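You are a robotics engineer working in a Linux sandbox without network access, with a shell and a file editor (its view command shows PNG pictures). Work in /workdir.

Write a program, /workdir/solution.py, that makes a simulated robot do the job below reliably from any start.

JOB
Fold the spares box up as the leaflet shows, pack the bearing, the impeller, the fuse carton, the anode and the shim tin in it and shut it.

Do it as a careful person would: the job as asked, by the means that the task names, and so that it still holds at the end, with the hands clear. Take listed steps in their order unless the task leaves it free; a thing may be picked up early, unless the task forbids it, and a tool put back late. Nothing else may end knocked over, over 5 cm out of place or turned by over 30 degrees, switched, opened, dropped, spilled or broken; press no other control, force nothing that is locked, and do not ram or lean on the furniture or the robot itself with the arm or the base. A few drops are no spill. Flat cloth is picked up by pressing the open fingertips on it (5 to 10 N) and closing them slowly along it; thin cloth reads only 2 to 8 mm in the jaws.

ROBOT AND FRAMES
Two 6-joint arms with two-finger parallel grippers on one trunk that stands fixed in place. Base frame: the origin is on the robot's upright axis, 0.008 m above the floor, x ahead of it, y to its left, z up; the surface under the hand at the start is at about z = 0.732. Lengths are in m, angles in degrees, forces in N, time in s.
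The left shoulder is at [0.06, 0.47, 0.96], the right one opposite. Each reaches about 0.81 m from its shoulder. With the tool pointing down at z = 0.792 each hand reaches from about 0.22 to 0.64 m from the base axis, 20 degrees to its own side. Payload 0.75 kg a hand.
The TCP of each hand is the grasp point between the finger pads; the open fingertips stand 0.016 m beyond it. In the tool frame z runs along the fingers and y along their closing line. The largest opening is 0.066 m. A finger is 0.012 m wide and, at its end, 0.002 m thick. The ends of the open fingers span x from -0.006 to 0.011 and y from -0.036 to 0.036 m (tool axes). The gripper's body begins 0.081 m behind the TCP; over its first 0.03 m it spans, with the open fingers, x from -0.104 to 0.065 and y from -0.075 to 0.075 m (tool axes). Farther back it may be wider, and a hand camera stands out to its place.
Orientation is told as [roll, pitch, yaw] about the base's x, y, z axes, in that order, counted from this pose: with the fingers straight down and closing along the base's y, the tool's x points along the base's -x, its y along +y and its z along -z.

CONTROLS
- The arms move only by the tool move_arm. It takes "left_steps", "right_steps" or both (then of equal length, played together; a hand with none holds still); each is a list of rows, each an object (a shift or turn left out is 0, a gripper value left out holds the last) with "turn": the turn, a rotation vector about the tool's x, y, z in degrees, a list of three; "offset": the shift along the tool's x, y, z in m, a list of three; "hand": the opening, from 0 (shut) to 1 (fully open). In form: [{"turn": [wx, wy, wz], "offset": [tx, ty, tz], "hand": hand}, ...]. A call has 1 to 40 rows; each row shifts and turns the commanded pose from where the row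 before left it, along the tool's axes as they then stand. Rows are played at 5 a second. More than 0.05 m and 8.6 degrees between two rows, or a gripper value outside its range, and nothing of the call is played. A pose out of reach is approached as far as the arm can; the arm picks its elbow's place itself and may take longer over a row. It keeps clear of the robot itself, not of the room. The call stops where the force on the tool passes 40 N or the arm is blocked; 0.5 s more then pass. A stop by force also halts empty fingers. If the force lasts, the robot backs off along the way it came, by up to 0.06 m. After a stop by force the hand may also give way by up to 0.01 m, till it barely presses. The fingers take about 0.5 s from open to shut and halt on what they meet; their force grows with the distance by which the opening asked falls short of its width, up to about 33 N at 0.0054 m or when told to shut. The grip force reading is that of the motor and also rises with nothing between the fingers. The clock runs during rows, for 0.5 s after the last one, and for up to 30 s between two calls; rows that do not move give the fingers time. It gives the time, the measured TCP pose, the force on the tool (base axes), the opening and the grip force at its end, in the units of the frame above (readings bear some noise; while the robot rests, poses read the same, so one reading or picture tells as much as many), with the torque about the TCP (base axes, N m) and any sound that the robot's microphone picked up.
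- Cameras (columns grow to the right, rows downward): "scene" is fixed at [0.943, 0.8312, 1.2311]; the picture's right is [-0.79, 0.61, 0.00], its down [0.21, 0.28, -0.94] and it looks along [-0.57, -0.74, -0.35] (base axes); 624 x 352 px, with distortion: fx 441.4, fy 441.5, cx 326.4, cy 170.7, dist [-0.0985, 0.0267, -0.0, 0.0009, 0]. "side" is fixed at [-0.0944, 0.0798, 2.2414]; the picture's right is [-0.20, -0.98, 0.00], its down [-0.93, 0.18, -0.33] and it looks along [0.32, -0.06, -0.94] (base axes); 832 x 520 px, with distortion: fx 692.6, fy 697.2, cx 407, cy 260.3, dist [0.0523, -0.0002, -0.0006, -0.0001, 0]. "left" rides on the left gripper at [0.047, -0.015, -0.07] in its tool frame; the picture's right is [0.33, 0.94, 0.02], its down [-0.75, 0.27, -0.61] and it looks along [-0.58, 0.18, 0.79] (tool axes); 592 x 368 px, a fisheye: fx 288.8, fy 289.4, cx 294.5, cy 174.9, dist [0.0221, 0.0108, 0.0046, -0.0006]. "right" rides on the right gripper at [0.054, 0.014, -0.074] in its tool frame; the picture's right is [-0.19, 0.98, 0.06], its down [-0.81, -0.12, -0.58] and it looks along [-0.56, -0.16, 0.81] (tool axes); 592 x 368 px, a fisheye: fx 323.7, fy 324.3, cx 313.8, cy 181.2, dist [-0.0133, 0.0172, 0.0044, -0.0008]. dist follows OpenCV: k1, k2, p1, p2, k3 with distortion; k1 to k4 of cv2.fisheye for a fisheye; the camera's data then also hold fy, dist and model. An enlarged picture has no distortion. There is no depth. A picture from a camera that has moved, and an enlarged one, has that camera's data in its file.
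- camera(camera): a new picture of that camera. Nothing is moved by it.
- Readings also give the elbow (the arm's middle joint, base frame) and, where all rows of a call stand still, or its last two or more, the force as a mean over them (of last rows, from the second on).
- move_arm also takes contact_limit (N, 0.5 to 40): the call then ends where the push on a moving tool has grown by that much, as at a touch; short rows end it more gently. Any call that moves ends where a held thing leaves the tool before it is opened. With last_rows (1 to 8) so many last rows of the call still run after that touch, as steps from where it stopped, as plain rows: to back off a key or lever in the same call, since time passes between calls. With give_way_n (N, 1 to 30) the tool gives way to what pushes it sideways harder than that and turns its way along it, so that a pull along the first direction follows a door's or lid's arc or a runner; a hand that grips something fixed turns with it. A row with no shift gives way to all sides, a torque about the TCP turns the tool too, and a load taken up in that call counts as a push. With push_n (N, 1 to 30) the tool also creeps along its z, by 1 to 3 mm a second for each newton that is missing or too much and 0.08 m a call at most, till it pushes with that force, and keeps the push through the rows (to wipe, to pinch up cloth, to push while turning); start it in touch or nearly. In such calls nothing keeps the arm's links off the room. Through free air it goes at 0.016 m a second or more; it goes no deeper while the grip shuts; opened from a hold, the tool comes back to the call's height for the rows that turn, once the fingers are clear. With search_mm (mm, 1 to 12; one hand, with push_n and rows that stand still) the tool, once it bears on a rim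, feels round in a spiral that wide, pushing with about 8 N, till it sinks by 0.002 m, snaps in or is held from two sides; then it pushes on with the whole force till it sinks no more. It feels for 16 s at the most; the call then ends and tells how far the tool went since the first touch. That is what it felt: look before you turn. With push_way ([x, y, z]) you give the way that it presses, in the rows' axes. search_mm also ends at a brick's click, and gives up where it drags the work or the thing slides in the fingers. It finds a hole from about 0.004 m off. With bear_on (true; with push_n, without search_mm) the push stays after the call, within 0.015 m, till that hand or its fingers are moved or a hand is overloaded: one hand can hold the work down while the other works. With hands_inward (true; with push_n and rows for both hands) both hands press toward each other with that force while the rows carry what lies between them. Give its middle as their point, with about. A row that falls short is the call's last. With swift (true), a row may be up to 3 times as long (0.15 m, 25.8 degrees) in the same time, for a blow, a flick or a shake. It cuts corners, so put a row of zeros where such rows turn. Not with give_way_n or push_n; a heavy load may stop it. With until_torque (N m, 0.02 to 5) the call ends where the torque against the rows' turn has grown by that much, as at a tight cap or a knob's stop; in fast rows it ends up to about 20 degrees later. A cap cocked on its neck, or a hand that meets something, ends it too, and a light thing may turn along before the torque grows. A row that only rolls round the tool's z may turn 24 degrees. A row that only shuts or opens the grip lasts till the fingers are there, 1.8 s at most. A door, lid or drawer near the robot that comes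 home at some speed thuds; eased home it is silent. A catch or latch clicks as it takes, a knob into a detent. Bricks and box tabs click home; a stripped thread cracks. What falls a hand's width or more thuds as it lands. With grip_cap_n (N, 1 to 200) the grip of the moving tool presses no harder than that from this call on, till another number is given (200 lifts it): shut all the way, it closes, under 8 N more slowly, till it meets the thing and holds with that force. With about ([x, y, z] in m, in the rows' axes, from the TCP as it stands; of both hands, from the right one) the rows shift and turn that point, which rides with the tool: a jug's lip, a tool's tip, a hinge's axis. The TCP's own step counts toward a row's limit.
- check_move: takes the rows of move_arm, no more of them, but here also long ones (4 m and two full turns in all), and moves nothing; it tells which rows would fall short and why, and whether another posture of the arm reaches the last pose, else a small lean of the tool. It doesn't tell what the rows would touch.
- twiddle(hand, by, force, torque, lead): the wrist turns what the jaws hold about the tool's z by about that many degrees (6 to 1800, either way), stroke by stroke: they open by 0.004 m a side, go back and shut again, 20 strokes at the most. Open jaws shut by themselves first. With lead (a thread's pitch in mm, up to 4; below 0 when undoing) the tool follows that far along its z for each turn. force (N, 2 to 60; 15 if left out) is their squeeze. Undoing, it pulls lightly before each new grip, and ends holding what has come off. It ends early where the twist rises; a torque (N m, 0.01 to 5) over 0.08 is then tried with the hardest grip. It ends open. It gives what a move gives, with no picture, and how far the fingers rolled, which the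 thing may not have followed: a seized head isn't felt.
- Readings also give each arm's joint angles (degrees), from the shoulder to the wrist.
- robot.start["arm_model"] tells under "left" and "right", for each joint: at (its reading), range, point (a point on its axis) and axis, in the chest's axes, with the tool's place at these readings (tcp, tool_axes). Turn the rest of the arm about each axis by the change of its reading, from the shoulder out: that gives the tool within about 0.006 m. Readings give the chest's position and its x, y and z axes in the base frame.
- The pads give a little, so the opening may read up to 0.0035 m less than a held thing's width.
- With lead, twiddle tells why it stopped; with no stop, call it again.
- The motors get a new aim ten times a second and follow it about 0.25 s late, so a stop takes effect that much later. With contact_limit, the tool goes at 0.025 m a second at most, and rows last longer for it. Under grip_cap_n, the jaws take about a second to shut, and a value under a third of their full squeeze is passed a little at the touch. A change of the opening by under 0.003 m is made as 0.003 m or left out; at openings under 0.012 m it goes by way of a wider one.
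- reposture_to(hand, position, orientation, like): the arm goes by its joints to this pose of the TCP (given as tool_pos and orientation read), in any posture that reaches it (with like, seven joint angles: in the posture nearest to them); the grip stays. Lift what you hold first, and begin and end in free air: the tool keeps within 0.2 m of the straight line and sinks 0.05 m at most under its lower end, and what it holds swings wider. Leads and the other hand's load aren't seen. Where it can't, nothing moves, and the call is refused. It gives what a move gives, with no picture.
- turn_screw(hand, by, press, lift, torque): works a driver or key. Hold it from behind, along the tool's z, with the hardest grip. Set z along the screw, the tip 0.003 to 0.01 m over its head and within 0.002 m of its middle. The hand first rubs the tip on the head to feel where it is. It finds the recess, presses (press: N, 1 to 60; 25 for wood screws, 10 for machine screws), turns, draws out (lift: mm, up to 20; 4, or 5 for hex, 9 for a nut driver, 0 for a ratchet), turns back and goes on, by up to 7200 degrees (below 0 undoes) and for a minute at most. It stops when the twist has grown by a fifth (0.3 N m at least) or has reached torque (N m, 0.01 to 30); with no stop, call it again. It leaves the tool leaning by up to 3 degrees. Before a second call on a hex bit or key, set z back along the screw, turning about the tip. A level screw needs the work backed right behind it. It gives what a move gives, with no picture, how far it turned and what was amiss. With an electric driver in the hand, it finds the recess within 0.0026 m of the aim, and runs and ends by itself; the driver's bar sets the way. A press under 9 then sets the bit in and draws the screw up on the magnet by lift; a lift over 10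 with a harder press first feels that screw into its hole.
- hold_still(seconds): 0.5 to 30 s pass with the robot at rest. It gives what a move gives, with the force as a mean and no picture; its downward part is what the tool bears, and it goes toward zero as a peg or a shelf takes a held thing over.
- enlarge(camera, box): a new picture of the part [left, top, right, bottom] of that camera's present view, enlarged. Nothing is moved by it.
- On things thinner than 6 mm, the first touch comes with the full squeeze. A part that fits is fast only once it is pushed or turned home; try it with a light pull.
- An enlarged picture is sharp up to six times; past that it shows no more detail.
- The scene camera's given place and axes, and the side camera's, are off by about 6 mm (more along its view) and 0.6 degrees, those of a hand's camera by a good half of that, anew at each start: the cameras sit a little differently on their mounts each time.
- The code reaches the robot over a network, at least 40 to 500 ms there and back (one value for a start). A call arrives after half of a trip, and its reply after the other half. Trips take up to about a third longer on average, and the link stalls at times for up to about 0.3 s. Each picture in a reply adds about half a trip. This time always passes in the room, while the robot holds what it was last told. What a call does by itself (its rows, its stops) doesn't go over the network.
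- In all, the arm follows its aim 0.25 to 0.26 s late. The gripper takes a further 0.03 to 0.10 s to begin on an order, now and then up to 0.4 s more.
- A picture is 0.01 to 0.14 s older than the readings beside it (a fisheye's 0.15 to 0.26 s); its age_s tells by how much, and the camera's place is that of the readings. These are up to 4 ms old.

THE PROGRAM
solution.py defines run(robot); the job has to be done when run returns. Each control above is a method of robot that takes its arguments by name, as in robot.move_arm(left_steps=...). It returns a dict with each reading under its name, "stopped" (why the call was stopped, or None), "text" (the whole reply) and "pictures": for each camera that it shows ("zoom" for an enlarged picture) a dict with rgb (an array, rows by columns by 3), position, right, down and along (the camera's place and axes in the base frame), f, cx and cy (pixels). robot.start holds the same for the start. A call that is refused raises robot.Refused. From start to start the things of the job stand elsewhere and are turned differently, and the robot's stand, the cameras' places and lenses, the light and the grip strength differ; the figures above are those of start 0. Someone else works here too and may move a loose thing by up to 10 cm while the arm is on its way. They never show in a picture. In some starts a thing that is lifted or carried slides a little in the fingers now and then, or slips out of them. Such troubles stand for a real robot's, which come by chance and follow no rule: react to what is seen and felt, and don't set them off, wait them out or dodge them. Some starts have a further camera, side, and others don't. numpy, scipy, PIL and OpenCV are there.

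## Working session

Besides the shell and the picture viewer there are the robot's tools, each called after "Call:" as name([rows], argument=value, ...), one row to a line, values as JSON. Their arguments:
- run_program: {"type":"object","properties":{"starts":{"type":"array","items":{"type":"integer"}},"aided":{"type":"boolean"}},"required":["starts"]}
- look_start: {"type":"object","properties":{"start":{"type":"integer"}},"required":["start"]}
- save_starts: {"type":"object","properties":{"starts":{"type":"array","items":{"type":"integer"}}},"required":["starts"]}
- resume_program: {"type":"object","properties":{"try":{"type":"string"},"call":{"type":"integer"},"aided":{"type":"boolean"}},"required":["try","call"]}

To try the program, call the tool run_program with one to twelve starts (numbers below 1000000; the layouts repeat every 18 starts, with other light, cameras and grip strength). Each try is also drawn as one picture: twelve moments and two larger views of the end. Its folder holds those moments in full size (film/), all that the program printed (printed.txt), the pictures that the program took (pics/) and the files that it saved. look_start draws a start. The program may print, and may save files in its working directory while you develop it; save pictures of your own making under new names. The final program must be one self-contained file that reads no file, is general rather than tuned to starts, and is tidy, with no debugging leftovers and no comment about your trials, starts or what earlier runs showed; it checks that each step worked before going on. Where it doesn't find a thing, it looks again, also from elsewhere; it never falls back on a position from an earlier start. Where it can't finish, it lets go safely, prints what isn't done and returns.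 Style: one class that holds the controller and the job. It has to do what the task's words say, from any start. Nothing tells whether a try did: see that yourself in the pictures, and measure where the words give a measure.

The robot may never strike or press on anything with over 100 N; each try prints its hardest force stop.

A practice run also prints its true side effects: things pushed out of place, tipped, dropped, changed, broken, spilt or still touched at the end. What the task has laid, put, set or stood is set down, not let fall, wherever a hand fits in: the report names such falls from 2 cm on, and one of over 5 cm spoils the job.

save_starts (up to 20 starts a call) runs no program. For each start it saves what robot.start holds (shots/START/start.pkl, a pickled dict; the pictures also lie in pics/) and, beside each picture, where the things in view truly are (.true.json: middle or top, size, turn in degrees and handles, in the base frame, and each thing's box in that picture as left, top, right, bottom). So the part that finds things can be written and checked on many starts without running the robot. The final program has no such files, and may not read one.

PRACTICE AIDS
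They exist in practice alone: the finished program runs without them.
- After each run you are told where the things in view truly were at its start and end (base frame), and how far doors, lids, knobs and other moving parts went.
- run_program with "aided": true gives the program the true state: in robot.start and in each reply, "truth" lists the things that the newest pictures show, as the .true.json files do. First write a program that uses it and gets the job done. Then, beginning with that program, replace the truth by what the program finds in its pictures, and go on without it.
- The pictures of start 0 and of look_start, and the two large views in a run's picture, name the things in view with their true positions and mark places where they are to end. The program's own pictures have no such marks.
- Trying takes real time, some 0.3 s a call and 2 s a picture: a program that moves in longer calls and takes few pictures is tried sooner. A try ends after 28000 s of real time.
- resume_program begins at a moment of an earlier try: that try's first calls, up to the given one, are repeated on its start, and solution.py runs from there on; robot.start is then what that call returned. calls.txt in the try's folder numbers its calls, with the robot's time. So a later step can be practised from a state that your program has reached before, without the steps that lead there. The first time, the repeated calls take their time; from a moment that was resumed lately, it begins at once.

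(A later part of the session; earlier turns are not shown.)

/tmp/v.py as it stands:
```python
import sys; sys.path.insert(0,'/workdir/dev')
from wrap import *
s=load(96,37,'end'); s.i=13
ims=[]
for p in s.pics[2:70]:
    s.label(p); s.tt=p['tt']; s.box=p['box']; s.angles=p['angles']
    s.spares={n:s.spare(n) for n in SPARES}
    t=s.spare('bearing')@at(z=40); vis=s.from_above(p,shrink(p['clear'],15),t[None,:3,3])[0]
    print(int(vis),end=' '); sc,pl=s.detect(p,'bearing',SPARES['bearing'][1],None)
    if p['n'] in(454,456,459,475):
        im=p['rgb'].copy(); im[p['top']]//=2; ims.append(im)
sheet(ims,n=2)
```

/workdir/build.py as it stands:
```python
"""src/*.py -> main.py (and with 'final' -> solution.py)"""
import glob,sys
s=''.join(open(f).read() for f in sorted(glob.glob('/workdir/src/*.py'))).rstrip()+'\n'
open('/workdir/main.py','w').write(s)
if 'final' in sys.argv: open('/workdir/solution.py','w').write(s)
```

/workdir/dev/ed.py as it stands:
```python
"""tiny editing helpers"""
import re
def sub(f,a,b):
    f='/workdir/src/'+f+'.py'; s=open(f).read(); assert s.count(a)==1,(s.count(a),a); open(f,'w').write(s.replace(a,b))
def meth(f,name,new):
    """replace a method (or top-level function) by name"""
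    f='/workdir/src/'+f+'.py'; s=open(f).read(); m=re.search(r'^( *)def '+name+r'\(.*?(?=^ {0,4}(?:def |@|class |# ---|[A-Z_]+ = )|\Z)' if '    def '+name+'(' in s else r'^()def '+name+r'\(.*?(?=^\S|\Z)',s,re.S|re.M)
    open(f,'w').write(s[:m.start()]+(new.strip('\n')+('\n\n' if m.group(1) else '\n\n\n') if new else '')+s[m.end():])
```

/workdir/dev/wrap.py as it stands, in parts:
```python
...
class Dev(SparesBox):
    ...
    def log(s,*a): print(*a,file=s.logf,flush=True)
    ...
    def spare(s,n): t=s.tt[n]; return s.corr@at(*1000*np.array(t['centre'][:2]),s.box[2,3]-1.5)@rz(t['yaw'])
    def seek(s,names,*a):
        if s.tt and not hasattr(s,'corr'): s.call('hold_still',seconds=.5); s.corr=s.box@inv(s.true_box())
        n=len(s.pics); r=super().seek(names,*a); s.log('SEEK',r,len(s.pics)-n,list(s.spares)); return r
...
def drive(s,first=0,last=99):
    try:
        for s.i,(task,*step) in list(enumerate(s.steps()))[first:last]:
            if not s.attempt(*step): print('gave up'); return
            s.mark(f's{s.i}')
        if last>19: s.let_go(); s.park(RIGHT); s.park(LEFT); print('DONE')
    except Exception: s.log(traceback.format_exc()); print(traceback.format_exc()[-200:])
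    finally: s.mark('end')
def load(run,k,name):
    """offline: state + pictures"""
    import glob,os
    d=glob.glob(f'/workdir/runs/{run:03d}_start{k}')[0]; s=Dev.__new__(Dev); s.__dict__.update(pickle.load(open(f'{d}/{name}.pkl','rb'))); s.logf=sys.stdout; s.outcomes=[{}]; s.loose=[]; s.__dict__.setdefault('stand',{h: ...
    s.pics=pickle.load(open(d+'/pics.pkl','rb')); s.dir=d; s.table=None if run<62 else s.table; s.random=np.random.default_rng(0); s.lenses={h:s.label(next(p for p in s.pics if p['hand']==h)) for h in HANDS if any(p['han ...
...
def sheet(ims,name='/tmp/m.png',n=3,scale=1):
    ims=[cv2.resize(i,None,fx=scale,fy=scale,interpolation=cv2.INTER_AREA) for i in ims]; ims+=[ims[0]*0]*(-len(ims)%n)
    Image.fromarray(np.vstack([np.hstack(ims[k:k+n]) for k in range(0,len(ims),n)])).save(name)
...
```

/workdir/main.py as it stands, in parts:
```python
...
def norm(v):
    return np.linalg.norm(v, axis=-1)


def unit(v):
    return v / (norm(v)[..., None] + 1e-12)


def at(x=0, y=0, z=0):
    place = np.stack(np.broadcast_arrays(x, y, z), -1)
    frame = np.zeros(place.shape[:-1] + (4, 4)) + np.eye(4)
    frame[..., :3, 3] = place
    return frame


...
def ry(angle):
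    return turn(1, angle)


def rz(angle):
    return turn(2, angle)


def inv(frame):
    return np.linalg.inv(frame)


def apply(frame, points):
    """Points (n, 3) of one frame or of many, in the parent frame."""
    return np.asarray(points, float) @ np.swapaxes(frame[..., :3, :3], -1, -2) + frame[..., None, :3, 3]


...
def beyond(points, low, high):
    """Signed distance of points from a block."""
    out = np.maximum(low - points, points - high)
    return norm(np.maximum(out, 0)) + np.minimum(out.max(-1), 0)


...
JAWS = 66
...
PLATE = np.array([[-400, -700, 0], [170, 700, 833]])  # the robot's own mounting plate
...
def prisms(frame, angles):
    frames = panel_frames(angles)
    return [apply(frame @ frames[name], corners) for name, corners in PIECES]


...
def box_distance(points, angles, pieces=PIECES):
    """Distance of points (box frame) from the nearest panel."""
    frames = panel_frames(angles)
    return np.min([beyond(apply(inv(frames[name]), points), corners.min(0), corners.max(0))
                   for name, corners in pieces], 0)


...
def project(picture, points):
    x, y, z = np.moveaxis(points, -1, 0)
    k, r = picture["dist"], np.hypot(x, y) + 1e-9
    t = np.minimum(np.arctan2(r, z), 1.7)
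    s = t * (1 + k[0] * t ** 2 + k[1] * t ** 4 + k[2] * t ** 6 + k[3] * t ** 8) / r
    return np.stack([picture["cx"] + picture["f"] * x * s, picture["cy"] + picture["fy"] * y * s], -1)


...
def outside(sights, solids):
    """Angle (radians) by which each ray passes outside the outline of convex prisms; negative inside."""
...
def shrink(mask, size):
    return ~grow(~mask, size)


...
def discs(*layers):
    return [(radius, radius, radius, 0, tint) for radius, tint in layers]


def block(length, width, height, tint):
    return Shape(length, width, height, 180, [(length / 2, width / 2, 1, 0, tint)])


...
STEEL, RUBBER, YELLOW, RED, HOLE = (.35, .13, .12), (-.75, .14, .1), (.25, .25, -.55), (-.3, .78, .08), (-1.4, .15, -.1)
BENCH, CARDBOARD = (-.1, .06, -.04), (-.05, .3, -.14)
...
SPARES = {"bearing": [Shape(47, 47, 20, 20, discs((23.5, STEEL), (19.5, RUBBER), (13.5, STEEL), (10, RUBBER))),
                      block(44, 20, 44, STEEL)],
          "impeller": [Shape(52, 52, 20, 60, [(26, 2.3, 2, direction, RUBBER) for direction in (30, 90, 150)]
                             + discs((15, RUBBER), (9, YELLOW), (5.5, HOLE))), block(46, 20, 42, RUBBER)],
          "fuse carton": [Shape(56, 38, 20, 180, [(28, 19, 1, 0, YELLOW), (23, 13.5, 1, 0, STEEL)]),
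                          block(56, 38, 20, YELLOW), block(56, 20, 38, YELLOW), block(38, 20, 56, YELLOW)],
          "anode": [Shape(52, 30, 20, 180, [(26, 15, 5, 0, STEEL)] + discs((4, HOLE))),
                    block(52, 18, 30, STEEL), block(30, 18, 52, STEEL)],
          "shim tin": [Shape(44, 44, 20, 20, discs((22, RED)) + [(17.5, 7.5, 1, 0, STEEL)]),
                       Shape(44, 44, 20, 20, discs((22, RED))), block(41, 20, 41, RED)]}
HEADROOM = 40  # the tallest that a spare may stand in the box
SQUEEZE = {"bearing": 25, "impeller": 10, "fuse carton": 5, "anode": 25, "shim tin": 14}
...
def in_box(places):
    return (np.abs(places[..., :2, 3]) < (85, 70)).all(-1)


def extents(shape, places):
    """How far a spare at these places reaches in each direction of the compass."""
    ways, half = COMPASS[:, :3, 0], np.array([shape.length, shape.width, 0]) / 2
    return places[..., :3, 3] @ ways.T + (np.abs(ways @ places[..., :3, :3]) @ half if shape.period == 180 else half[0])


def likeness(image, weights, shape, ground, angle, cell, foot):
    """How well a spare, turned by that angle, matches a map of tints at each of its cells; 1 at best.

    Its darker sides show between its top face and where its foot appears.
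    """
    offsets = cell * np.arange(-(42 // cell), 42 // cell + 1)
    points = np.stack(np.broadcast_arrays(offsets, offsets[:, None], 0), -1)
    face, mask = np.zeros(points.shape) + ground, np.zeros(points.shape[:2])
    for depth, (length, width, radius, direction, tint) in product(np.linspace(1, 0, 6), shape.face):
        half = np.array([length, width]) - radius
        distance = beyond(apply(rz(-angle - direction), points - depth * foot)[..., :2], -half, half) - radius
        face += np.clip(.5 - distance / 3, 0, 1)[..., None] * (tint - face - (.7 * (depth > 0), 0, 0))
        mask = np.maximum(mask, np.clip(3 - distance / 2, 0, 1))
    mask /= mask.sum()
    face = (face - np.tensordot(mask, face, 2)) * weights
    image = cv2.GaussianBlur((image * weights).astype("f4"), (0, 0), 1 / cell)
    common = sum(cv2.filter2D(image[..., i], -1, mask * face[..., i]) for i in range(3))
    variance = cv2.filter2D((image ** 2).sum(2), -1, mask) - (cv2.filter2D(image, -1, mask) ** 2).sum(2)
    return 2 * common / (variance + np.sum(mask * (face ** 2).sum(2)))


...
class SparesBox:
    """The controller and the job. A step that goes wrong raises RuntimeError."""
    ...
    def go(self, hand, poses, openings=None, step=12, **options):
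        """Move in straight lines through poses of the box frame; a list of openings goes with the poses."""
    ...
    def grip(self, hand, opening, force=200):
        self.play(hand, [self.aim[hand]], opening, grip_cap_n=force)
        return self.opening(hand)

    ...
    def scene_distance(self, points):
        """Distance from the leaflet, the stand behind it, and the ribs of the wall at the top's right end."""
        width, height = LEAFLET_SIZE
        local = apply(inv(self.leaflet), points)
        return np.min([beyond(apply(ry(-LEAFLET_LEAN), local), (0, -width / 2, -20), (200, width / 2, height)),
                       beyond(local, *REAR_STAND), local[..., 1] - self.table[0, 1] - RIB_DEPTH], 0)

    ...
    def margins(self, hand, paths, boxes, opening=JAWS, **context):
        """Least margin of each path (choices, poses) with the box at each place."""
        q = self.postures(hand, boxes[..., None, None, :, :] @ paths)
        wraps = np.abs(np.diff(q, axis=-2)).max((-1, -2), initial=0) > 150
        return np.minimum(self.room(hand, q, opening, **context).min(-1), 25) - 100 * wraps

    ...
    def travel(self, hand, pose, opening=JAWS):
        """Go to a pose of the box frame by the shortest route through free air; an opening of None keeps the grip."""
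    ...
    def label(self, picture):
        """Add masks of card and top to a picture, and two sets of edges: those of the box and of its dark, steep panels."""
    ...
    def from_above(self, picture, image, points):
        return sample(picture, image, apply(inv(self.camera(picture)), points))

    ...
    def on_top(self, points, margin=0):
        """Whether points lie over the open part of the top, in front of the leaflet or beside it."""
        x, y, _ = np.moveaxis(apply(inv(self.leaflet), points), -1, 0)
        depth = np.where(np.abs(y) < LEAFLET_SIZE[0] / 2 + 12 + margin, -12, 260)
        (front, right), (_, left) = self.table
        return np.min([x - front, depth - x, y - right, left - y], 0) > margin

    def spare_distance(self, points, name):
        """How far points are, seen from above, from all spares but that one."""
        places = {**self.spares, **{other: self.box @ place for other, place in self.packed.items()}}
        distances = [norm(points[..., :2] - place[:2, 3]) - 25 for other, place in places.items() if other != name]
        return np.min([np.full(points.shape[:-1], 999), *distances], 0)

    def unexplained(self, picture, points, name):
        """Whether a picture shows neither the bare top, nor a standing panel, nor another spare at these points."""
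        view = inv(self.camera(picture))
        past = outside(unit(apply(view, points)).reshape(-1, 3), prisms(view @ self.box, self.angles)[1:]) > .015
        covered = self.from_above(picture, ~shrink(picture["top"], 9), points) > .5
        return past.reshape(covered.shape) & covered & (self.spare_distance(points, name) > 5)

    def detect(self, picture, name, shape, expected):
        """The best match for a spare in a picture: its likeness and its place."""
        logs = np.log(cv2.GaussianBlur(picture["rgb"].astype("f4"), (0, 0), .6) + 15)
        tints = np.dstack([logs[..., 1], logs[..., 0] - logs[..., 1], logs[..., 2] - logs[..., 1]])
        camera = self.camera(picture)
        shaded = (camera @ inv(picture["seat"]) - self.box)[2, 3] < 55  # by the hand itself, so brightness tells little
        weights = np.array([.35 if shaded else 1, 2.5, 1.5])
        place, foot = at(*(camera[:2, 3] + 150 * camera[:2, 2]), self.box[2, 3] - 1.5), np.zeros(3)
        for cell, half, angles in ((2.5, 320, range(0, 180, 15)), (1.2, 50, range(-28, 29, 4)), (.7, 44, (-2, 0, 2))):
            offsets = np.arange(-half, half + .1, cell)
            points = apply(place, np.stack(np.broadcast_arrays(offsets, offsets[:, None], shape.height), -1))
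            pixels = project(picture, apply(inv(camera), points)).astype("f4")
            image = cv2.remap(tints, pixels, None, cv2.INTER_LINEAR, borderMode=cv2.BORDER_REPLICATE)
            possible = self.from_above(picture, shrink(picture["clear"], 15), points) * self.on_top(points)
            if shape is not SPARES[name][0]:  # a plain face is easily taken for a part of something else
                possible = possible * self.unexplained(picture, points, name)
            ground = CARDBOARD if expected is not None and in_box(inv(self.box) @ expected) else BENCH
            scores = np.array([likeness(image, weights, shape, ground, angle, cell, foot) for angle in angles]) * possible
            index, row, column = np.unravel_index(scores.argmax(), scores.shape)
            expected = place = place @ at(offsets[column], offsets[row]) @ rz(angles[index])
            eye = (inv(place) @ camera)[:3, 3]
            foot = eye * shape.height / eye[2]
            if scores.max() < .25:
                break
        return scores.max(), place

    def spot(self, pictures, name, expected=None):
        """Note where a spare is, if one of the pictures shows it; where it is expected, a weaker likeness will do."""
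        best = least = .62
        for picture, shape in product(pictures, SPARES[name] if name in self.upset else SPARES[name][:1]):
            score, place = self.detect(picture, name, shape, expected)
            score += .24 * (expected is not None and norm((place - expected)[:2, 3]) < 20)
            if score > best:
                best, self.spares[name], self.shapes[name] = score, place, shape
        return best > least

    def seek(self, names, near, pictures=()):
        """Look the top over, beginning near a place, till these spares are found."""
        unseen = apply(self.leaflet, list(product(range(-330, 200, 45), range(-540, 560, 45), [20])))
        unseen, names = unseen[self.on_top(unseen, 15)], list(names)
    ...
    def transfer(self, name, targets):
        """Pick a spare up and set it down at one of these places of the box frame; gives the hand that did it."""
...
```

View /tmp/m.png

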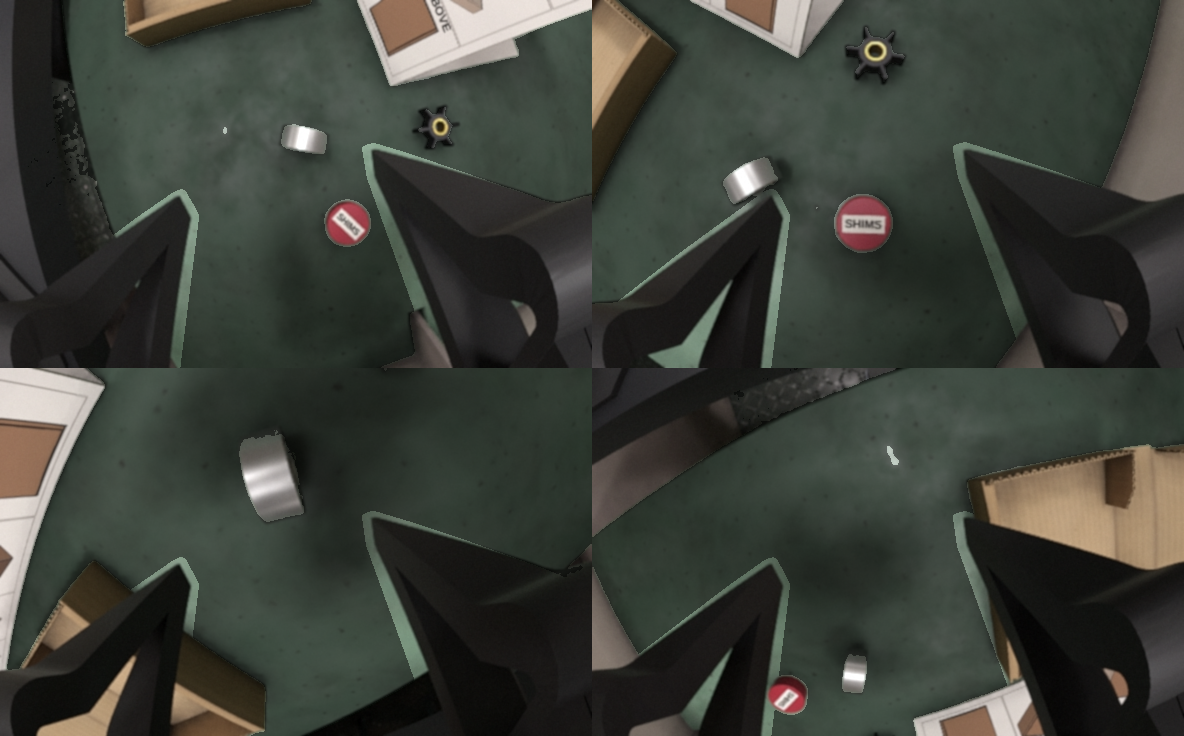

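```bash
cd /workdir && cat > /tmp/e.py <<'E'
import sys; sys.path.insert(0,'/workdir/dev')
from ed import *
sub('a_strokes','''    """How well a spare, turned by that angle, matches a map of tints at each of its cells; 1 at best.

    Its darker sides show between its top face and where its foot appears.
''','''    """How well a spare, turned by that angle, matches a map at each of its cells; 1 at best.

    A cell holds a tint, and whether the ground is covered there. The spare's darker sides show between its top face
    and where its foot appears.
''')
sub('a_strokes',"face, mask = np.zeros(points.shape) + ground, np.zeros(points.shape[:2])","face, mask = np.tile((*ground, 0), (*points.shape[:2], 1)), np.zeros(points.shape[:2])")
sub('a_strokes',"(tint - face - (.7 * (depth > 0), 0, 0))","((*tint, 1) - face - (.7 * (depth > 0), 0, 0, 0))")
sub('a_strokes',"mask * face[..., i]) for i in range(3))","mask * face[..., i]) for i in range(4))")
meth('d_look','unexplained','''
    def unexplained(self, picture, points, name):
        """Whether a picture shows neither a standing panel nor another spare at these points."""
        view = inv(self.camera(picture))
        past = outside(unit(apply(view, points)).reshape(-1, 3), prisms(view @ self.box, self.angles)[1:]) > .015
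        return past.reshape(points.shape[:-1]) & (self.spare_distance(points, name) > 5)
''')
meth('d_look','detect','''
    def detect(self, picture, name, shape, expected):
        """The best match for a spare in a picture: its likeness and its place."""
        tumbled, dull = shape is not SPARES[name][0], shape.face[0][-1] in (STEEL, RUBBER)
        covered = ~(picture["top"] | dull & picture["card"])
        logs = np.log(cv2.GaussianBlur(picture["rgb"].astype("f4"), (0, 0), .6) + 15)
        tints = np.dstack([logs[..., 1], logs[..., 0] - logs[..., 1], logs[..., 2] - logs[..., 1], covered])
        camera = self.camera(picture)
        shaded = (camera @ inv(picture["seat"]) - self.box)[2, 3] < 55  # by the hand itself, so brightness tells little
        place, foot = at(*(camera[:2, 3] + 150 * camera[:2, 2]), self.box[2, 3] - 1.5), np.zeros(3)
        for cell, half, angles in ((2.5, 320, range(0, 180, 15)), (1.2, 50, range(-28, 29, 4)), (.7, 44, (-2, 0, 2))):
            offsets = np.arange(-half, half + .1, cell)
            points = apply(place, np.stack(np.broadcast_arrays(offsets, offsets[:, None], shape.height), -1))
            pixels = project(picture, apply(inv(camera), points)).astype("f4")
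            image = cv2.remap(tints, pixels, None, cv2.INTER_LINEAR, borderMode=cv2.BORDER_REPLICATE)
            possible = self.from_above(picture, shrink(picture["clear"], 15), points) * self.on_top(points)
            ground = CARDBOARD if expected is not None and in_box(inv(self.box) @ expected) else BENCH
            weights = np.array([.35 if shaded else 1, 2.5, 1.5, 0])
            if tumbled:  # a plain face is told by its outline, and is easily taken for a part of something else
                weights[[0, 3]] = .35, 2 * (dull or ground is BENCH)
                possible = possible * self.unexplained(picture, points, name)
            scores = np.array([likeness(image, weights, shape, ground, angle, cell, foot) for angle in angles]) * possible
            index, row, column = np.unravel_index(scores.argmax(), scores.shape)
            expected = place = place @ at(offsets[column], offsets[row]) @ rz(angles[index])
            eye = (inv(place) @ camera)[:3, 3]
            foot = eye * shape.height / eye[2]
            if scores.max() < .25:
                break
        return scores.max(), place
''')
E
python3 /tmp/e.py; python3 build.py; python3 /tmp/v.py | sed 's/DET bearing.1//' | sort | awk '{printf "%s | ", $0; if(NR%3==0)print ""}'
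```

```text
0  z173 0.11 [-295.  194.] pic461 | 0  z227 0.54 [ 197. -199.] pic530 | 0  z235 0.18 [216. 140.] pic540 | 
0  z243 0.06 [214. 139.] pic528 | 0  z243 0.11 [-304.  100.] pic566 | 0  z245 0.14 [214. 139.] pic497 | 
0  z248 0.21 [ 27. 583.] pic551 | 0  z251 0.65 [ 192. -189.] pic538 | 0  z252 0.18 [-393.  199.] pic499 | 
0  z254 0.32 [ 40. 606.] pic553 | 0  z255 0.19 [-11. 616.] pic559 | 0  z257 0.18 [  1. 106.] pic570 | 
0  z262 0.33 [-290.  329.] pic549 | 0  z266 0.35 [ 64. 618.] pic555 | 0  z270 0.25 [-166.  515.] pic545 | 
0  z270 0.49 [115.  25.] pic491 | 0  z272 0.45 [-443.  306.] pic493 | 0  z273 0.24 [-31. -71.] pic489 | 
0  z277 0.18 [-84. 336.] pic473 | 0  z278 0.46 [-405.  221.] pic542 | 0  z279 0.51 [-255.  370.] pic547 | 
0  z283 0.56 [ 193. -190.] pic519 | 0  z285 0.64 [ 192. -190.] pic521 | 0  z292 0.37 [-434.  281.] pic517 | 
0  z292 0.42 [-7. -1.] pic485 | 0  z296 0.06 [ 103. -268.] pic515 | 0  z301 0.51 [ 195. -180.] pic532 | 
0  z303 0.20 [-202.  384.] pic563 | 0  z307 0.49 [-5. -0.] pic581 | 0  z309 0.10 [-38. 257.] pic511 | 
0  z309 0.52 [-449.  356.] pic561 | 0  z309 0.59 [ 193. -193.] pic523 | 0  z310 0.40 [-9.  0.] pic509 | 
0  z311 0.40 [183. 121.] pic463 | 0  z311 0.51 [ 192. -184.] pic525 | 0  z313 0.51 [ 202. -178.] pic495 | 
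0  z318 0.50 [-271.  366.] pic557 | 0  z319 0.01 [-308.   48.] pic465 | 1  z170 0.70 [-3.  3.] pic583 | 
1  z171 0.71 [-1.  2.] pic503 | 1  z172 0.70 [-1.  2.] pic593 | 1  z173 0.70 [-1.  2.] pic575 | 
1  z173 0.70 [-3.  3.] pic459 | 1  z173 0.71 [-2.  3.] pic477 | 1  z260 0.81 [-9.  2.] pic568 | 
1  z264 0.64 [1. 3.] pic481 | 1  z265 0.59 [-4.  4.] pic456 | 1  z266 0.85 [-2.  0.] pic501 | 
1  z272 0.73 [-1.  4.] pic507 | 1  z276 0.81 [1. 1.] pic585 | 1  z278 0.06 [-111.  331.] pic470 | 
1  z280 0.68 [4. 1.] pic475 | 1  z280 0.69 [-1.  3.] pic483 | 1  z284 0.69 [ 0. -1.] pic591 | 
1  z289 0.24 [-120.  548.] pic535 | 1  z290 0.72 [-0.  4.] pic587 | 1  z300 0.84 [-1.  2.] pic577 | 
1  z302 0.73 [-4.  3.] pic589 | 1  z306 0.70 [ 1. -1.] pic573 | 1  z306 0.70 [-1.  5.] pic487 | 
1  z312 0.81 [-2.  0.] pic595 | 1  z314 0.74 [-0.  4.] pic579 | 1  z315 0.74 [1. 3.] pic597 | 
1  z321 0.74 [1. 1.] pic467 | 1  z324 0.84 [-1.  1.] pic505 | 1  z326 0.85 [-0.  2.] pic454 | 
1  z329 0.84 [-1.  1.] pic479 | 1  z330 0.70 [-1.  4.] pic513 | 
```

```bash
cd /workdir && cat > /tmp/v2.py <<'E'
import sys; sys.path.insert(0,'/workdir/dev')
from wrap import *
s=load(96,37,'end'); s.i=13
ims=[]
for p in s.pics:
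    if p['n'] not in(538,521,561,547): continue
    s.label(p); s.tt=p['tt']; s.box=p['box']; s.angles=p['angles']
    s.spares={n:s.spare(n) for n in SPARES}
    sc,pl=s.detect(p,'bearing',SPARES['bearing'][1],None)
    im=p['rgb'].copy(); im[p['top']]//=2; u,v=project(p,apply(inv(s.camera(p))@pl,[(0,0,44)]))[0]; cv2.circle(im,(int(u),int(v)),20,(255,0,0),2); ims.append(im)
sheet(ims,n=2)
E
python3 /tmp/v2.py; grep -n "def scene_distance" -A14 src/b_motion.py
```

```text
DET bearing/1 z285 0.64 [ 192. -190.] pic521
DET bearing/1 z251 0.65 [ 192. -189.] pic538
DET bearing/1 z279 0.51 [-255.  370.] pic547
DET bearing/1 z309 0.52 [-449.  356.] pic561
174:    def scene_distance(self, points):
175-        """Distance from the leaflet, the stand behind it, and the ribs of the wall at the top's right end."""
176-        width, height = LEAFLET_SIZE
177-        local = apply(inv(self.leaflet), points)
178-        return np.min([beyond(apply(ry(-LEAFLET_LEAN), local), (0, -width / 2, -20), (200, width / 2, height)),
179-                       beyond(local, *REAR_STAND), local[..., 1] - self.table[0, 1] - RIB_DEPTH], 0)
180-
181-    def room(self, hand, q, opening=JAWS, alone=True, off_box=False, loaded=False):
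182-        """Least margin of the arm at these joint angles: to its limits, the robot, the top and what stands there."""
183-        given, radii = balls(hand, q, opening, loaded)
184-        centres = apply(self.stand[hand], given)
185-        height = centres[..., 2] - self.box[2, 3]
186-        commanded, _ = balls(hand, q - self.zero[hand], opening, loaded)
187-        gaps = [beyond(centres, *PLATE) - 4, beyond(commanded, *PLATE) - 18,
188-                np.maximum(norm((commanded - SHOULDER[hand])[..., :2]) - TURRET[0], commanded[..., 2] - TURRET[1]),
```

View /tmp/m.png

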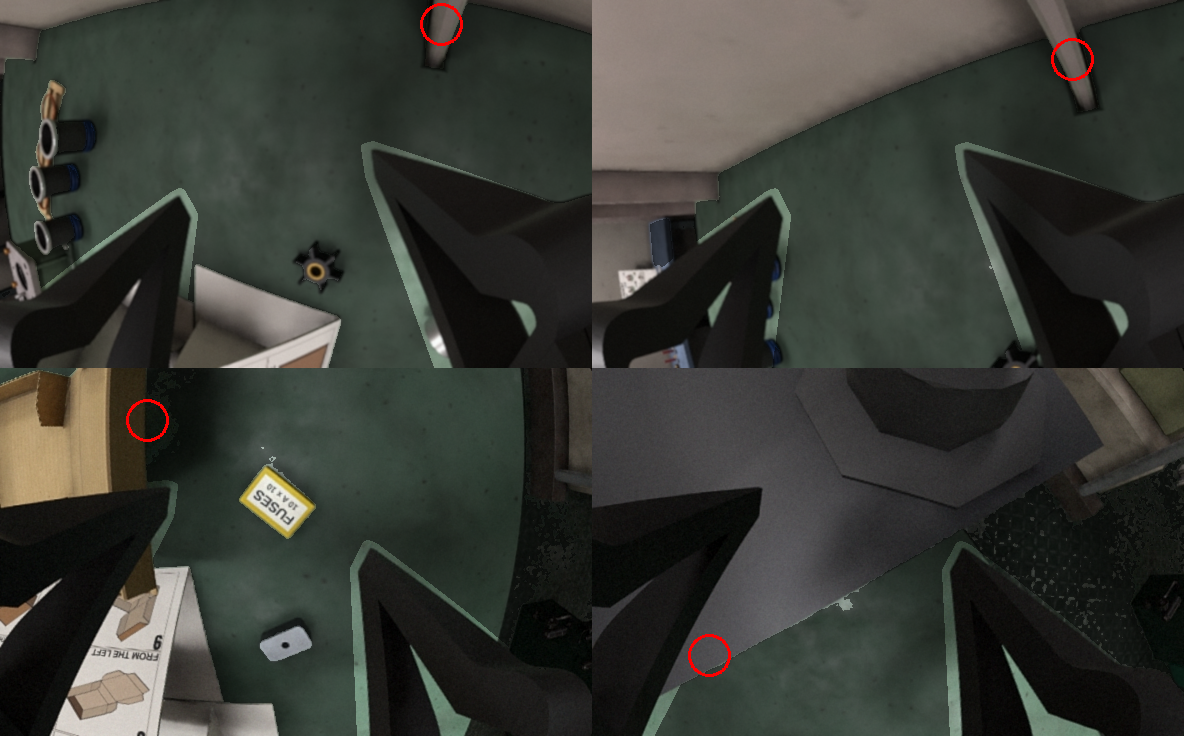

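```bash
cd /workdir && cat > /tmp/e.py <<'E'
import sys; sys.path.insert(0,'/workdir/dev')
from ed import *
meth('d_look','unexplained','''
    def unexplained(self, picture, points, name):
        """Whether a picture shows neither a standing panel, nor the furniture, nor another spare at these points."""
        view = inv(self.camera(picture))
        past = outside(unit(apply(view, points)).reshape(-1, 3), prisms(view @ self.box, self.angles)[1:]) > .015
        free = np.min([self.spare_distance(points, name), self.scene_distance(points), beyond(points, *PLATE)], 0) > 5
        return past.reshape(free.shape) & free
''')
sub('d_look','''        tumbled, dull = shape is not SPARES[name][0], shape.face[0][-1] in (STEEL, RUBBER)
''','''        dull = shape.face[0][-1] in (STEEL, RUBBER)
''')
sub('d_look','''            if tumbled:  # a plain face is told by its outline, and is easily taken for a part of something else
                weights[[0, 3]] = .35, 2 * (dull or ground is BENCH)
                possible''','''            if name in self.upset:  # its outline tells best how it has landed
                weights[[0, 3]] = W0, W3 * (dull or ground is BENCH)
            if shape is not SPARES[name][0]:  # a plain face is easily taken for a part of something else
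                possible''')
sub('a_strokes','HEADROOM = 40','W0, W3 = .35, 2\nHEADROOM = 40')
E
python3 /tmp/e.py; python3 build.py; ls -d runs/094*; nproc; cat > dev/tumb.py <<'E'
"""all shapes of all spares on packing pictures; rows: run pic name visible inbox tilt z [(score,dist)...]"""
import os; os.environ['OMP_NUM_THREADS']=os.environ['OPENBLAS_NUM_THREADS']='1'
import sys; sys.path.insert(0,'/workdir/dev')
from wrap import *
from multiprocessing import Pool
cv2.setNumThreads(1)
def job(a):
    run,k,stride=a; s=load(run,k,'end'); rows=[]; s.upset=set(SPARES)
    first=pickle.load(open(s.dir+'/s12.pkl','rb'))['n'] if os.path.exists(s.dir+'/s12.pkl') else 0
    last=pickle.load(open(s.dir+'/s17.pkl','rb'))['n'] if os.path.exists(s.dir+'/s17.pkl') else 1e9
    for p in [p for p in s.pics if first<p['n']<=last][::stride]:
        s.label(p); s.tt=p['tt']; s.box=p['box']; s.angles=p['angles']; s.packed={}
        s.spares={n:s.spare(n) for n in SPARES}
        for n in SPARES:
            t=s.spares[n]; ring=apply(t@rz(np.arange(0,360,45)),[(28,0,20)])[:,0]; vis=s.from_above(p,p['clear'],ring).mean()
            eye=s.camera(p)[:3,3]-t[:3,3]; R=[]
            for sh in SPARES[n]:
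                sc,pl=SparesBox.detect(s,p,n,sh,None); R.append((sc,norm((pl-t)[:2,3])))
            rows.append((run,k,p['n'],n,vis,bool(in_box(inv(s.box)@t)),s.tt[n]['tilt'],eye[2],norm(eye[:2])/eye[2],R,1000*s.tt[n]['centre'][2]-1000*s.tt['spares box']['centre'][2]))
    return rows
if __name__=='__main__':
    if hasattr(main,'W0'): main.W0,main.W3=map(float,sys.argv[2:4])
    J=eval(sys.argv[1]); rows=sum(Pool(len(J)).map(job,J),[]); pickle.dump(rows,open('/tmp/tumb.pkl','wb'))
    for n in SPARES:
        A=[r for r in rows if r[3]==n]
        print(n,'false top3 per shape',[np.sort([r[9][i][0] for r in A if r[9][i][1]>35]+[0]*3)[-3:].round(2).tolist() for i in range(len(SPARES[n]))])
        for ib,up in product((False,True),(True,False)):
            V=[r for r in A if r[4]>.99 and r[5]==ib and r[8]<.8 and (r[6]<20)==up]
            if not V: continue
            S=np.array([[sc*(d<35) for sc,d in r[9]] for r in V]); w=S.argmax(1); e=[r[9][i][1] for r,i in zip(V,w)]
            print('   ','box  ' if ib else 'bench','flat' if up else 'EDGE',len(V),'wins',np.bincount(w,minlength=S.shape[1]),'p10/50',(100*np.percentile(S,[10,50],axis=0)).T.round().astype(int).tolist(),'err',np.percentile(e,[50,90]))
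E
time python3 dev/tumb.py "[(94,37,2),(94,38,2),(94,51,2),(96,37,4)]" .35 2
```

```text
runs/094_start37
runs/094_start38
runs/094_start51
runs/094_start53
2
bearing false top3 per shape [[0.63, 0.65, 0.67], [0.66, 0.67, 0.68]]
    bench flat 4 wins [4 0] p10/50 [[70, 80], [0, 0]] err [3.6 4. ]
    bench EDGE 7 wins [0 7] p10/50 [[0, 58], [70, 72]] err [3.4 4.1]
    box   flat 24 wins [24  0] p10/50 [[65, 76], [0, 22]] err [ 5.4 12.2]
impeller false top3 per shape [[0.73, 0.73, 0.75], [0.53, 0.67, 0.69]]
    bench flat 4 wins [4 0] p10/50 [[71, 74], [11, 42]] err [2.1 3.2]
    box   flat 19 wins [17  2] p10/50 [[0, 63], [0, 0]] err [ 3.2 96.7]
fuse carton false top3 per shape [[0.54, 0.54, 0.58], [0.52, 0.53, 0.61], [0.56, 0.58, 0.62], [0.51, 0.58, 0.6]]
    bench flat 2 wins [2 0 0 0] p10/50 [[92, 93], [86, 86], [50, 50], [43, 49]] err [3.2 3.8]
    box   flat 11 wins [10  1  0  0] p10/50 [[0, 0], [0, 0], [0, 0], [0, 0]] err [119.4 159.1]
anode false top3 per shape [[0.68, 0.7, 0.71], [0.53, 0.54, 0.7], [0.57, 0.64, 0.7]]
    bench flat 2 wins [2 0 0] p10/50 [[80, 84], [54, 58], [6, 31]] err [2.  2.4]
    box   flat 10 wins [5 4 1] p10/50 [[63, 78], [53, 72], [35, 56]] err [3.5 5.1]
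shim tin false top3 per shape [[0.54, 0.58, 0.63], [0.4, 0.4, 0.42], [0.53, 0.57, 0.63]]
    bench flat 8 wins [8 0 0] p10/50 [[86, 89], [80, 84], [56, 61]] err [2.9 3.5]
    box   flat 4 wins [4 0 0] p10/50 [[83, 88], [0, 8], [0, 0]] err [2.3 2.8]
real	7m39.636s
user	13m15.085s
sys	0m6.892s
```

```bash
cd /workdir && cat > /tmp/v3.py <<'E'
import sys; sys.path.insert(0,'/workdir/dev')
from wrap import *
rows=pickle.load(open('/tmp/tumb.pkl','rb')); F=sorted([(sc,r[:4],i) for r in rows for i,(sc,d) in enumerate(r[9]) if d>35 and SPARES[r[3]][i].height>20])[::-1][:12]
ims=[];L={}
for sc,(run,k,n,name),i in F:
    s=L.get((run,k)) or L.setdefault((run,k),load(run,k,'end')); p=next(p for p in s.pics if p['n']==n); s.upset=set(SPARES)
    s.label(p); s.tt=p['tt']; s.box=p['box']; s.angles=p['angles']; s.packed={}; s.spares={n:s.spare(n) for n in SPARES}
    sc,pl=SparesBox.detect(s,p,name,SPARES[name][i],None)
    im=p['rgb'].copy(); u,v=project(p,apply(inv(s.camera(p))@pl,[(0,0,SPARES[name][i].height)]))[0]; cv2.circle(im,(int(u),int(v)),20,(255,0,0),2); cv2.putText(im,f"{name}/{i} {sc:.2f} {k}:{n}",(5,350),0,.9,(255,255,0),2); ims.append(im)
sheet(ims,n=3,scale=.7)
E
python3 /tmp/v3.py
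```

```text
(no output)
```

View /tmp/m.png

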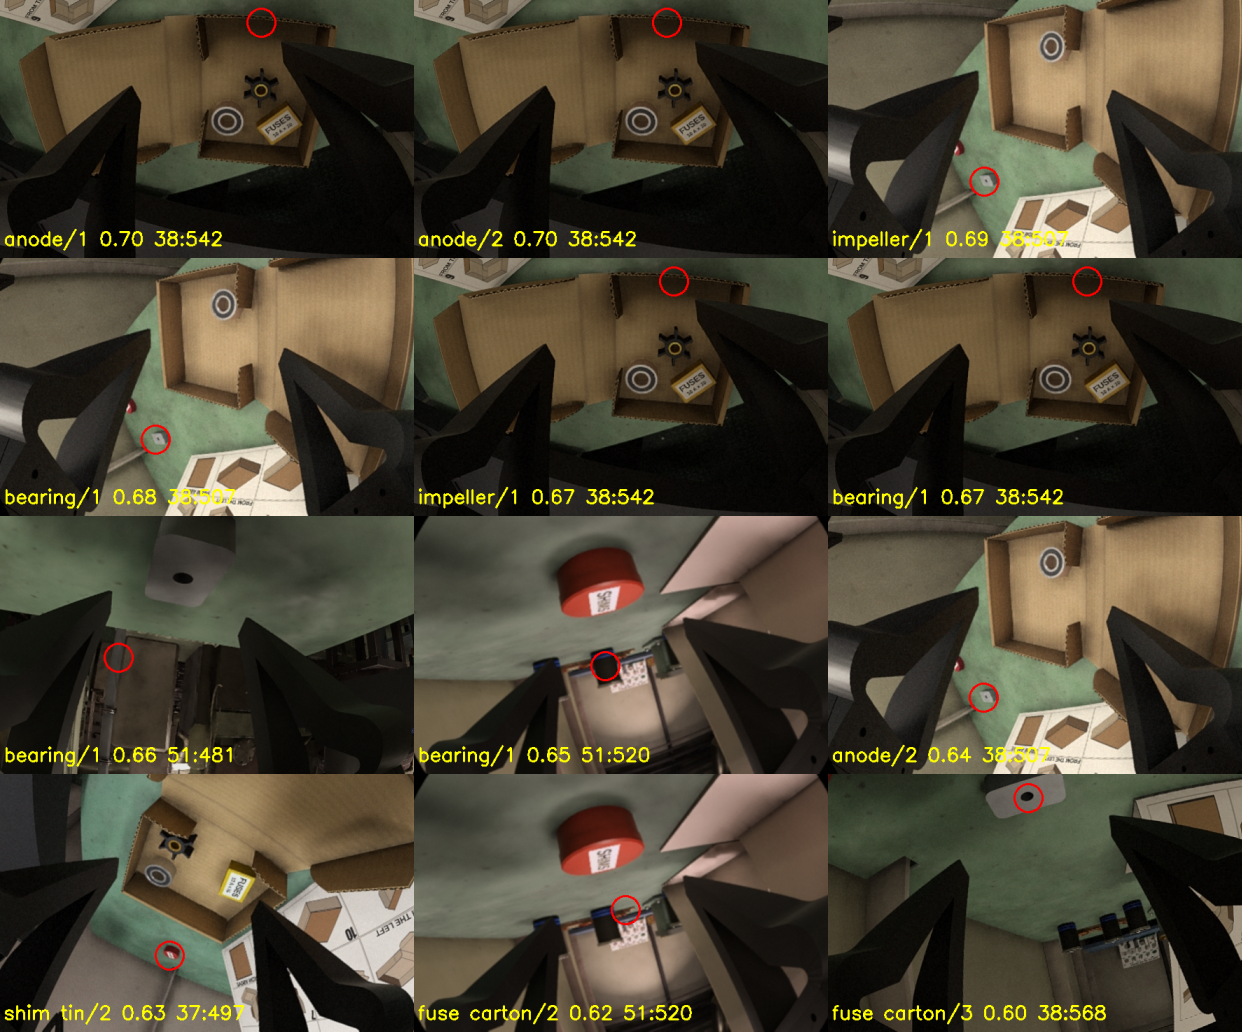

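```bash
cd /workdir && cat > /tmp/e.py <<'E'
import sys; sys.path.insert(0,'/workdir/dev')
from ed import *
meth('d_look','unexplained','''
    def unexplained(self, picture, points, name):
        """Whether a picture looks down on these points with no standing panel, furniture or other spare there."""
        camera = self.camera(picture)
        sights = unit(points - camera[:3, 3])
        past = outside(sights.reshape(-1, 3) @ camera[:3, :3], prisms(inv(camera) @ self.box, self.angles)[1:]) > .015
        free = np.min([self.spare_distance(points, name), self.scene_distance(points), beyond(points, *PLATE)], 0) > 8
        return past.reshape(free.shape) & free & (sights[..., 2] < -.72)
''')
sub('d_look','''        dull = shape.face[0][-1] in (STEEL, RUBBER)
''','''        dull = shape.face[0][-1] in (STEEL, RUBBER)  # so that it stands out from the card, too
''')
sub('d_look','''            if name in self.upset:  # its outline tells best how it has landed
                weights[[0, 3]] = W0, W3 * (dull or ground is BENCH)
            if shape is not SPARES[name][0]:  # a plain face is easily taken for a part of something else
                possible = possible * self.unexplained(picture, points, name)
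''','''            if shape.height > LYING:  # a plain side is told by its outline, and easily taken for something else
                weights[[0, 3]] = .35, 2 * (dull or ground is BENCH)
                possible = possible * (self.unexplained(picture, points, name) | is_near(points, expected))
''')
meth('d_look','spot','''
    def spot(self, pictures, name, expected=None):
        """Note where a spare is, if one of the pictures shows it; where it is expected, a weaker likeness will do."""
        finds = []
        for picture, shape in product(pictures, SPARES[name] if name in self.upset else SPARES[name][:1]):
            score, place = self.detect(picture, name, shape, expected)
            score += .24 * is_near(place[:3, 3], expected)
            if score > .62:
                finds.append((score - .12 * (shape.height > LYING), place, shape))
        if finds:
            _, self.spares[name], self.shapes[name] = max(finds, key=lambda find: find[0])
        return bool(finds)
''')
sub('a_strokes','W0, W3 = .35, 2\nHEADROOM = 40  # the tallest that a spare may stand in the box','LYING, HEADROOM = 20, 40  # the height of a spare that lies flat, and the tallest that one may stand in the box')
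sub('a_strokes','''discs((4, HOLE))),
                    block(52, 18, 30, STEEL), block(30, 18, 52, STEEL)],''','''discs((4, HOLE))),
                    block(50, 20, 30, STEEL), block(30, 20, 50, STEEL)],''')
sub('a_strokes','''def extents(''','''def is_near(points, place):
    return place is not None and norm(points[..., :2] - place[:2, 3]) < 20


def extents(''')
E
python3 /tmp/e.py; python3 build.py; cat > solution.py <<'E'
import sys; sys.path.insert(0,'/workdir/dev')
from wrap import *
class Edge(Dev):
    def strokes(s,name,place):
        sh=SPARES[name][0]; P=[]; R=sh.length/2*(.92 if name=='impeller' else 1)
        for hd in range(0,360,sh.period):
            for p0,p1 in((-45,45),(45,-45),(-35,50),(50,-35),(-55,30),(55,-30),(-30,55),(30,-55)):
                g=lambda p,z:place@at(z=z)@rz(hd)@ry(p)@at(z=-6)
                P.append([g(p0,60),g(p0,11),g(p0,40),g(0,40),g(p1,40),g(p1,R),g(p1,R)@at(z=45),at(z=40)@g(p1,R)@at(z=45)])
        P=np.array(P); m=np.array([s.margins(h,P,s.box,JAWS,off_box=True) for h in HANDS]); i,j=np.unravel_index(m.argmax(),m.shape)
        return m.max(),HANDS[i],P[j]
    def upend(s,name):
        """stand a spare on its edge"""
        here=s.spares.pop(name); m,h,P=s.strokes(name,inv(s.box)@here)
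        if m<3:
            C=[inv(s.box)@at(x,np.sign(here[1,3])*y,here[2,3])@rz(a) for x in range(340,520,30) for y in range(280,500,40) for a in((0,) if SPARES[name][0].period==20 else range(0,180,30))]
            C=[c for c in C if s.spare_distance((s.box@c)[None,:3,3],name)[0]>55 and box_distance(c[None,:3,3]+(0,0,30),s.angles)[0]>70]
            c=max(C,key=lambda c:s.strokes(name,c)[0]); s.spares[name]=here
            lays=s.lays; s.lays=lambda sh,t:(np.array([c,c@rz(180)]),np.full(2,99),np.zeros(2))
            try: s.transfer(name,c[None])
            finally: del s.lays
            s.seek([name],s.box@c); here=s.spares.pop(name); m,h,P=s.strokes(name,inv(s.box)@here)
        s.spares[name]=here; s.log('UPEND',name,m)
        if m<-5: return
        s.travel(h,P[0]); s.go(h,P[1]); w=s.grip(h,0,SQUEEZE[name]); s.go(h,P[2:6]); s.grip(h,66); s.go(h,P[6:])
        s.upset.add(name); s.spares.pop(name); s.seek([name],here); s.log('STANDS',name,s.tt[name]['centre'],s.tt[name]['tilt'],s.shapes[name][:3])
    done=()
    def stow(s,name):
        if name not in s.done: s.done+=(name,); s.upend(name)
        return super().stow(name)
def run(robot): drive(Edge(robot,'/workdir/runs/094_start37/s12.pkl'),13,18)
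E
cp solution.py dev/edge.py
```

```text
(no output)
```

Call:
resume_program(try="094_start37", call=440, aided=true)

```text
start 37: the program ran to its end; ended at 1615 s after 102 calls; force stops 0; side effects: none; picture: runs/098_start37/film.png
truly, at the start (base frame, m): spares box middle [0.324, -0.109, 0.733], turned 26.0 degrees; bearing middle [0.451, -0.32, 0.742], turned -23.0 degrees; spares box inside top [0.323, -0.107, 0.735], turned 26.0 degrees; impeller middle [0.601, -0.328, 0.742], turned 121.0 degrees; fuse carton middle [0.415, 0.225, 0.742], turned -125.0 degrees; anode middle [0.569, 0.244, 0.741], turned 123.0 degrees; shim tin middle [0.487, -0.412, 0.742], turned -52.0 degrees; spares box right back ear middle [0.387, 0.039, 0.733], turned to 0.0 degrees (shut 90.0, open 0.0); spares box back wall middle [0.278, -0.013, 0.733], turned to -0.0 degrees (shut 90.0, open 0.0); spares box right lid wing middle [0.333, 0.129, 0.733], turned to 0.0 degrees (shut 90.0, open 0.0); spares box right side middle [0.433, -0.056, 0.733], turned to 0.0 degrees (shut 90.0, open 0.0); spares box lid middle [0.234, 0.078, 0.733], turned to -0.0 degrees (shut 90.0, open 0.0); spares box inner wall middle [0.394, -0.254, 0.733], turned to -0.0 degrees (shut 90.0, open 0.0); spares box wall top middle [0.382, -0.23, 0.733], turned to -0.0 degrees (shut 90.0, open 0.0); spares box front wall middle [0.37, -0.205, 0.733], turned to -0.0 degrees (shut 90.0, open 0.0); spares box left back ear middle [0.169, -0.066, 0.733], turned to 0.0 degrees (shut 90.0, open 0.0)
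truly, at the end (base frame, m): spares box middle [0.388, -0.092, 0.733], turned 3.0 degrees; bearing middle [0.442, -0.292, 0.755], turned 31.0 degrees; spares box inside top [0.388, -0.09, 0.735], turned 3.0 degrees; impeller middle [0.601, -0.328, 0.742], turned 121.0 degrees; fuse carton middle [0.422, 0.227, 0.742], turned -125.0 degrees; anode middle [0.569, 0.244, 0.741], turned 123.0 degrees; shim tin middle [0.487, -0.412, 0.742], turned -52.0 degrees; spares box wall top middle [0.392, -0.17, 0.782], turned to 85.2 degrees (shut 90.0, open 0.0); spares box front wall middle [0.392, -0.174, 0.758], turned to 89.4 degrees (shut 90.0, open 0.0); spares box inner wall middle [0.392, -0.167, 0.759], turned to 94.0 degrees (shut 90.0, open 0.0); spares box left front ear middle [0.325, -0.173, 0.757], turned to 89.6 degrees (shut 90.0, open 0.0); spares box right side middle [0.484, -0.087, 0.758], turned to 90.7 degrees (shut 90.0, open 0.0); spares box left side middle [0.292, -0.096, 0.758], turned to 90.6 degrees (shut 90.0, open 0.0); spares box right back ear middle [0.453, -0.014, 0.757], turned to 97.2 degrees (shut 90.0, open 0.0); leaflet middle [0.621, -0.055, 0.864], turned -81.0 degrees; spares box left back ear middle [0.316, -0.021, 0.757], turned to 98.0 degrees (shut 90.0, open 0.0)
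truly, parts that move: spares box right back ear turns from 90 (shut) to 0 (open) degrees: 0 at the start, 0 to 97.2 on the way, 97.2 at the end; spares box back wall turns from 90 (shut) to 0 (open) degrees: -0 at the start, -0 to 35.9 on the way, 35.9 at the end; spares box right lid wing turns from 90 (shut) to 0 (open) degrees: 0 at the start, 0 to 95.9 on the way, 95.9 at the end; spares box right side turns from 90 (shut) to 0 (open) degrees: 0 at the start, 0 to 90.7 on the way, 90.7 at the end; spares box lid turns from 90 (shut) to 0 (open) degrees: -0 at the start, -0.3 to -0 on the way, -0.3 at the end; spares box inner wall turns from 90 (shut) to 0 (open) degrees: -0 at the start, -0 to 94 on the way, 94 at the end; spares box wall top turns from 90 (shut) to 0 (open) degrees: -0 at the start, -0 to 85.2 on the way, 85.2 at the end; spares box front wall turns from 90 (shut) to 0 (open) degrees: -0 at the start, -0 to 89.4 on the way, 89.4 at the end
13 the bearing still stands on its edge
13 the bearing still stands on its edge
13 the bearing still stands on its edge
13 the bearing still stands on its edge
13 the bearing still stands on its edge
gave up
```

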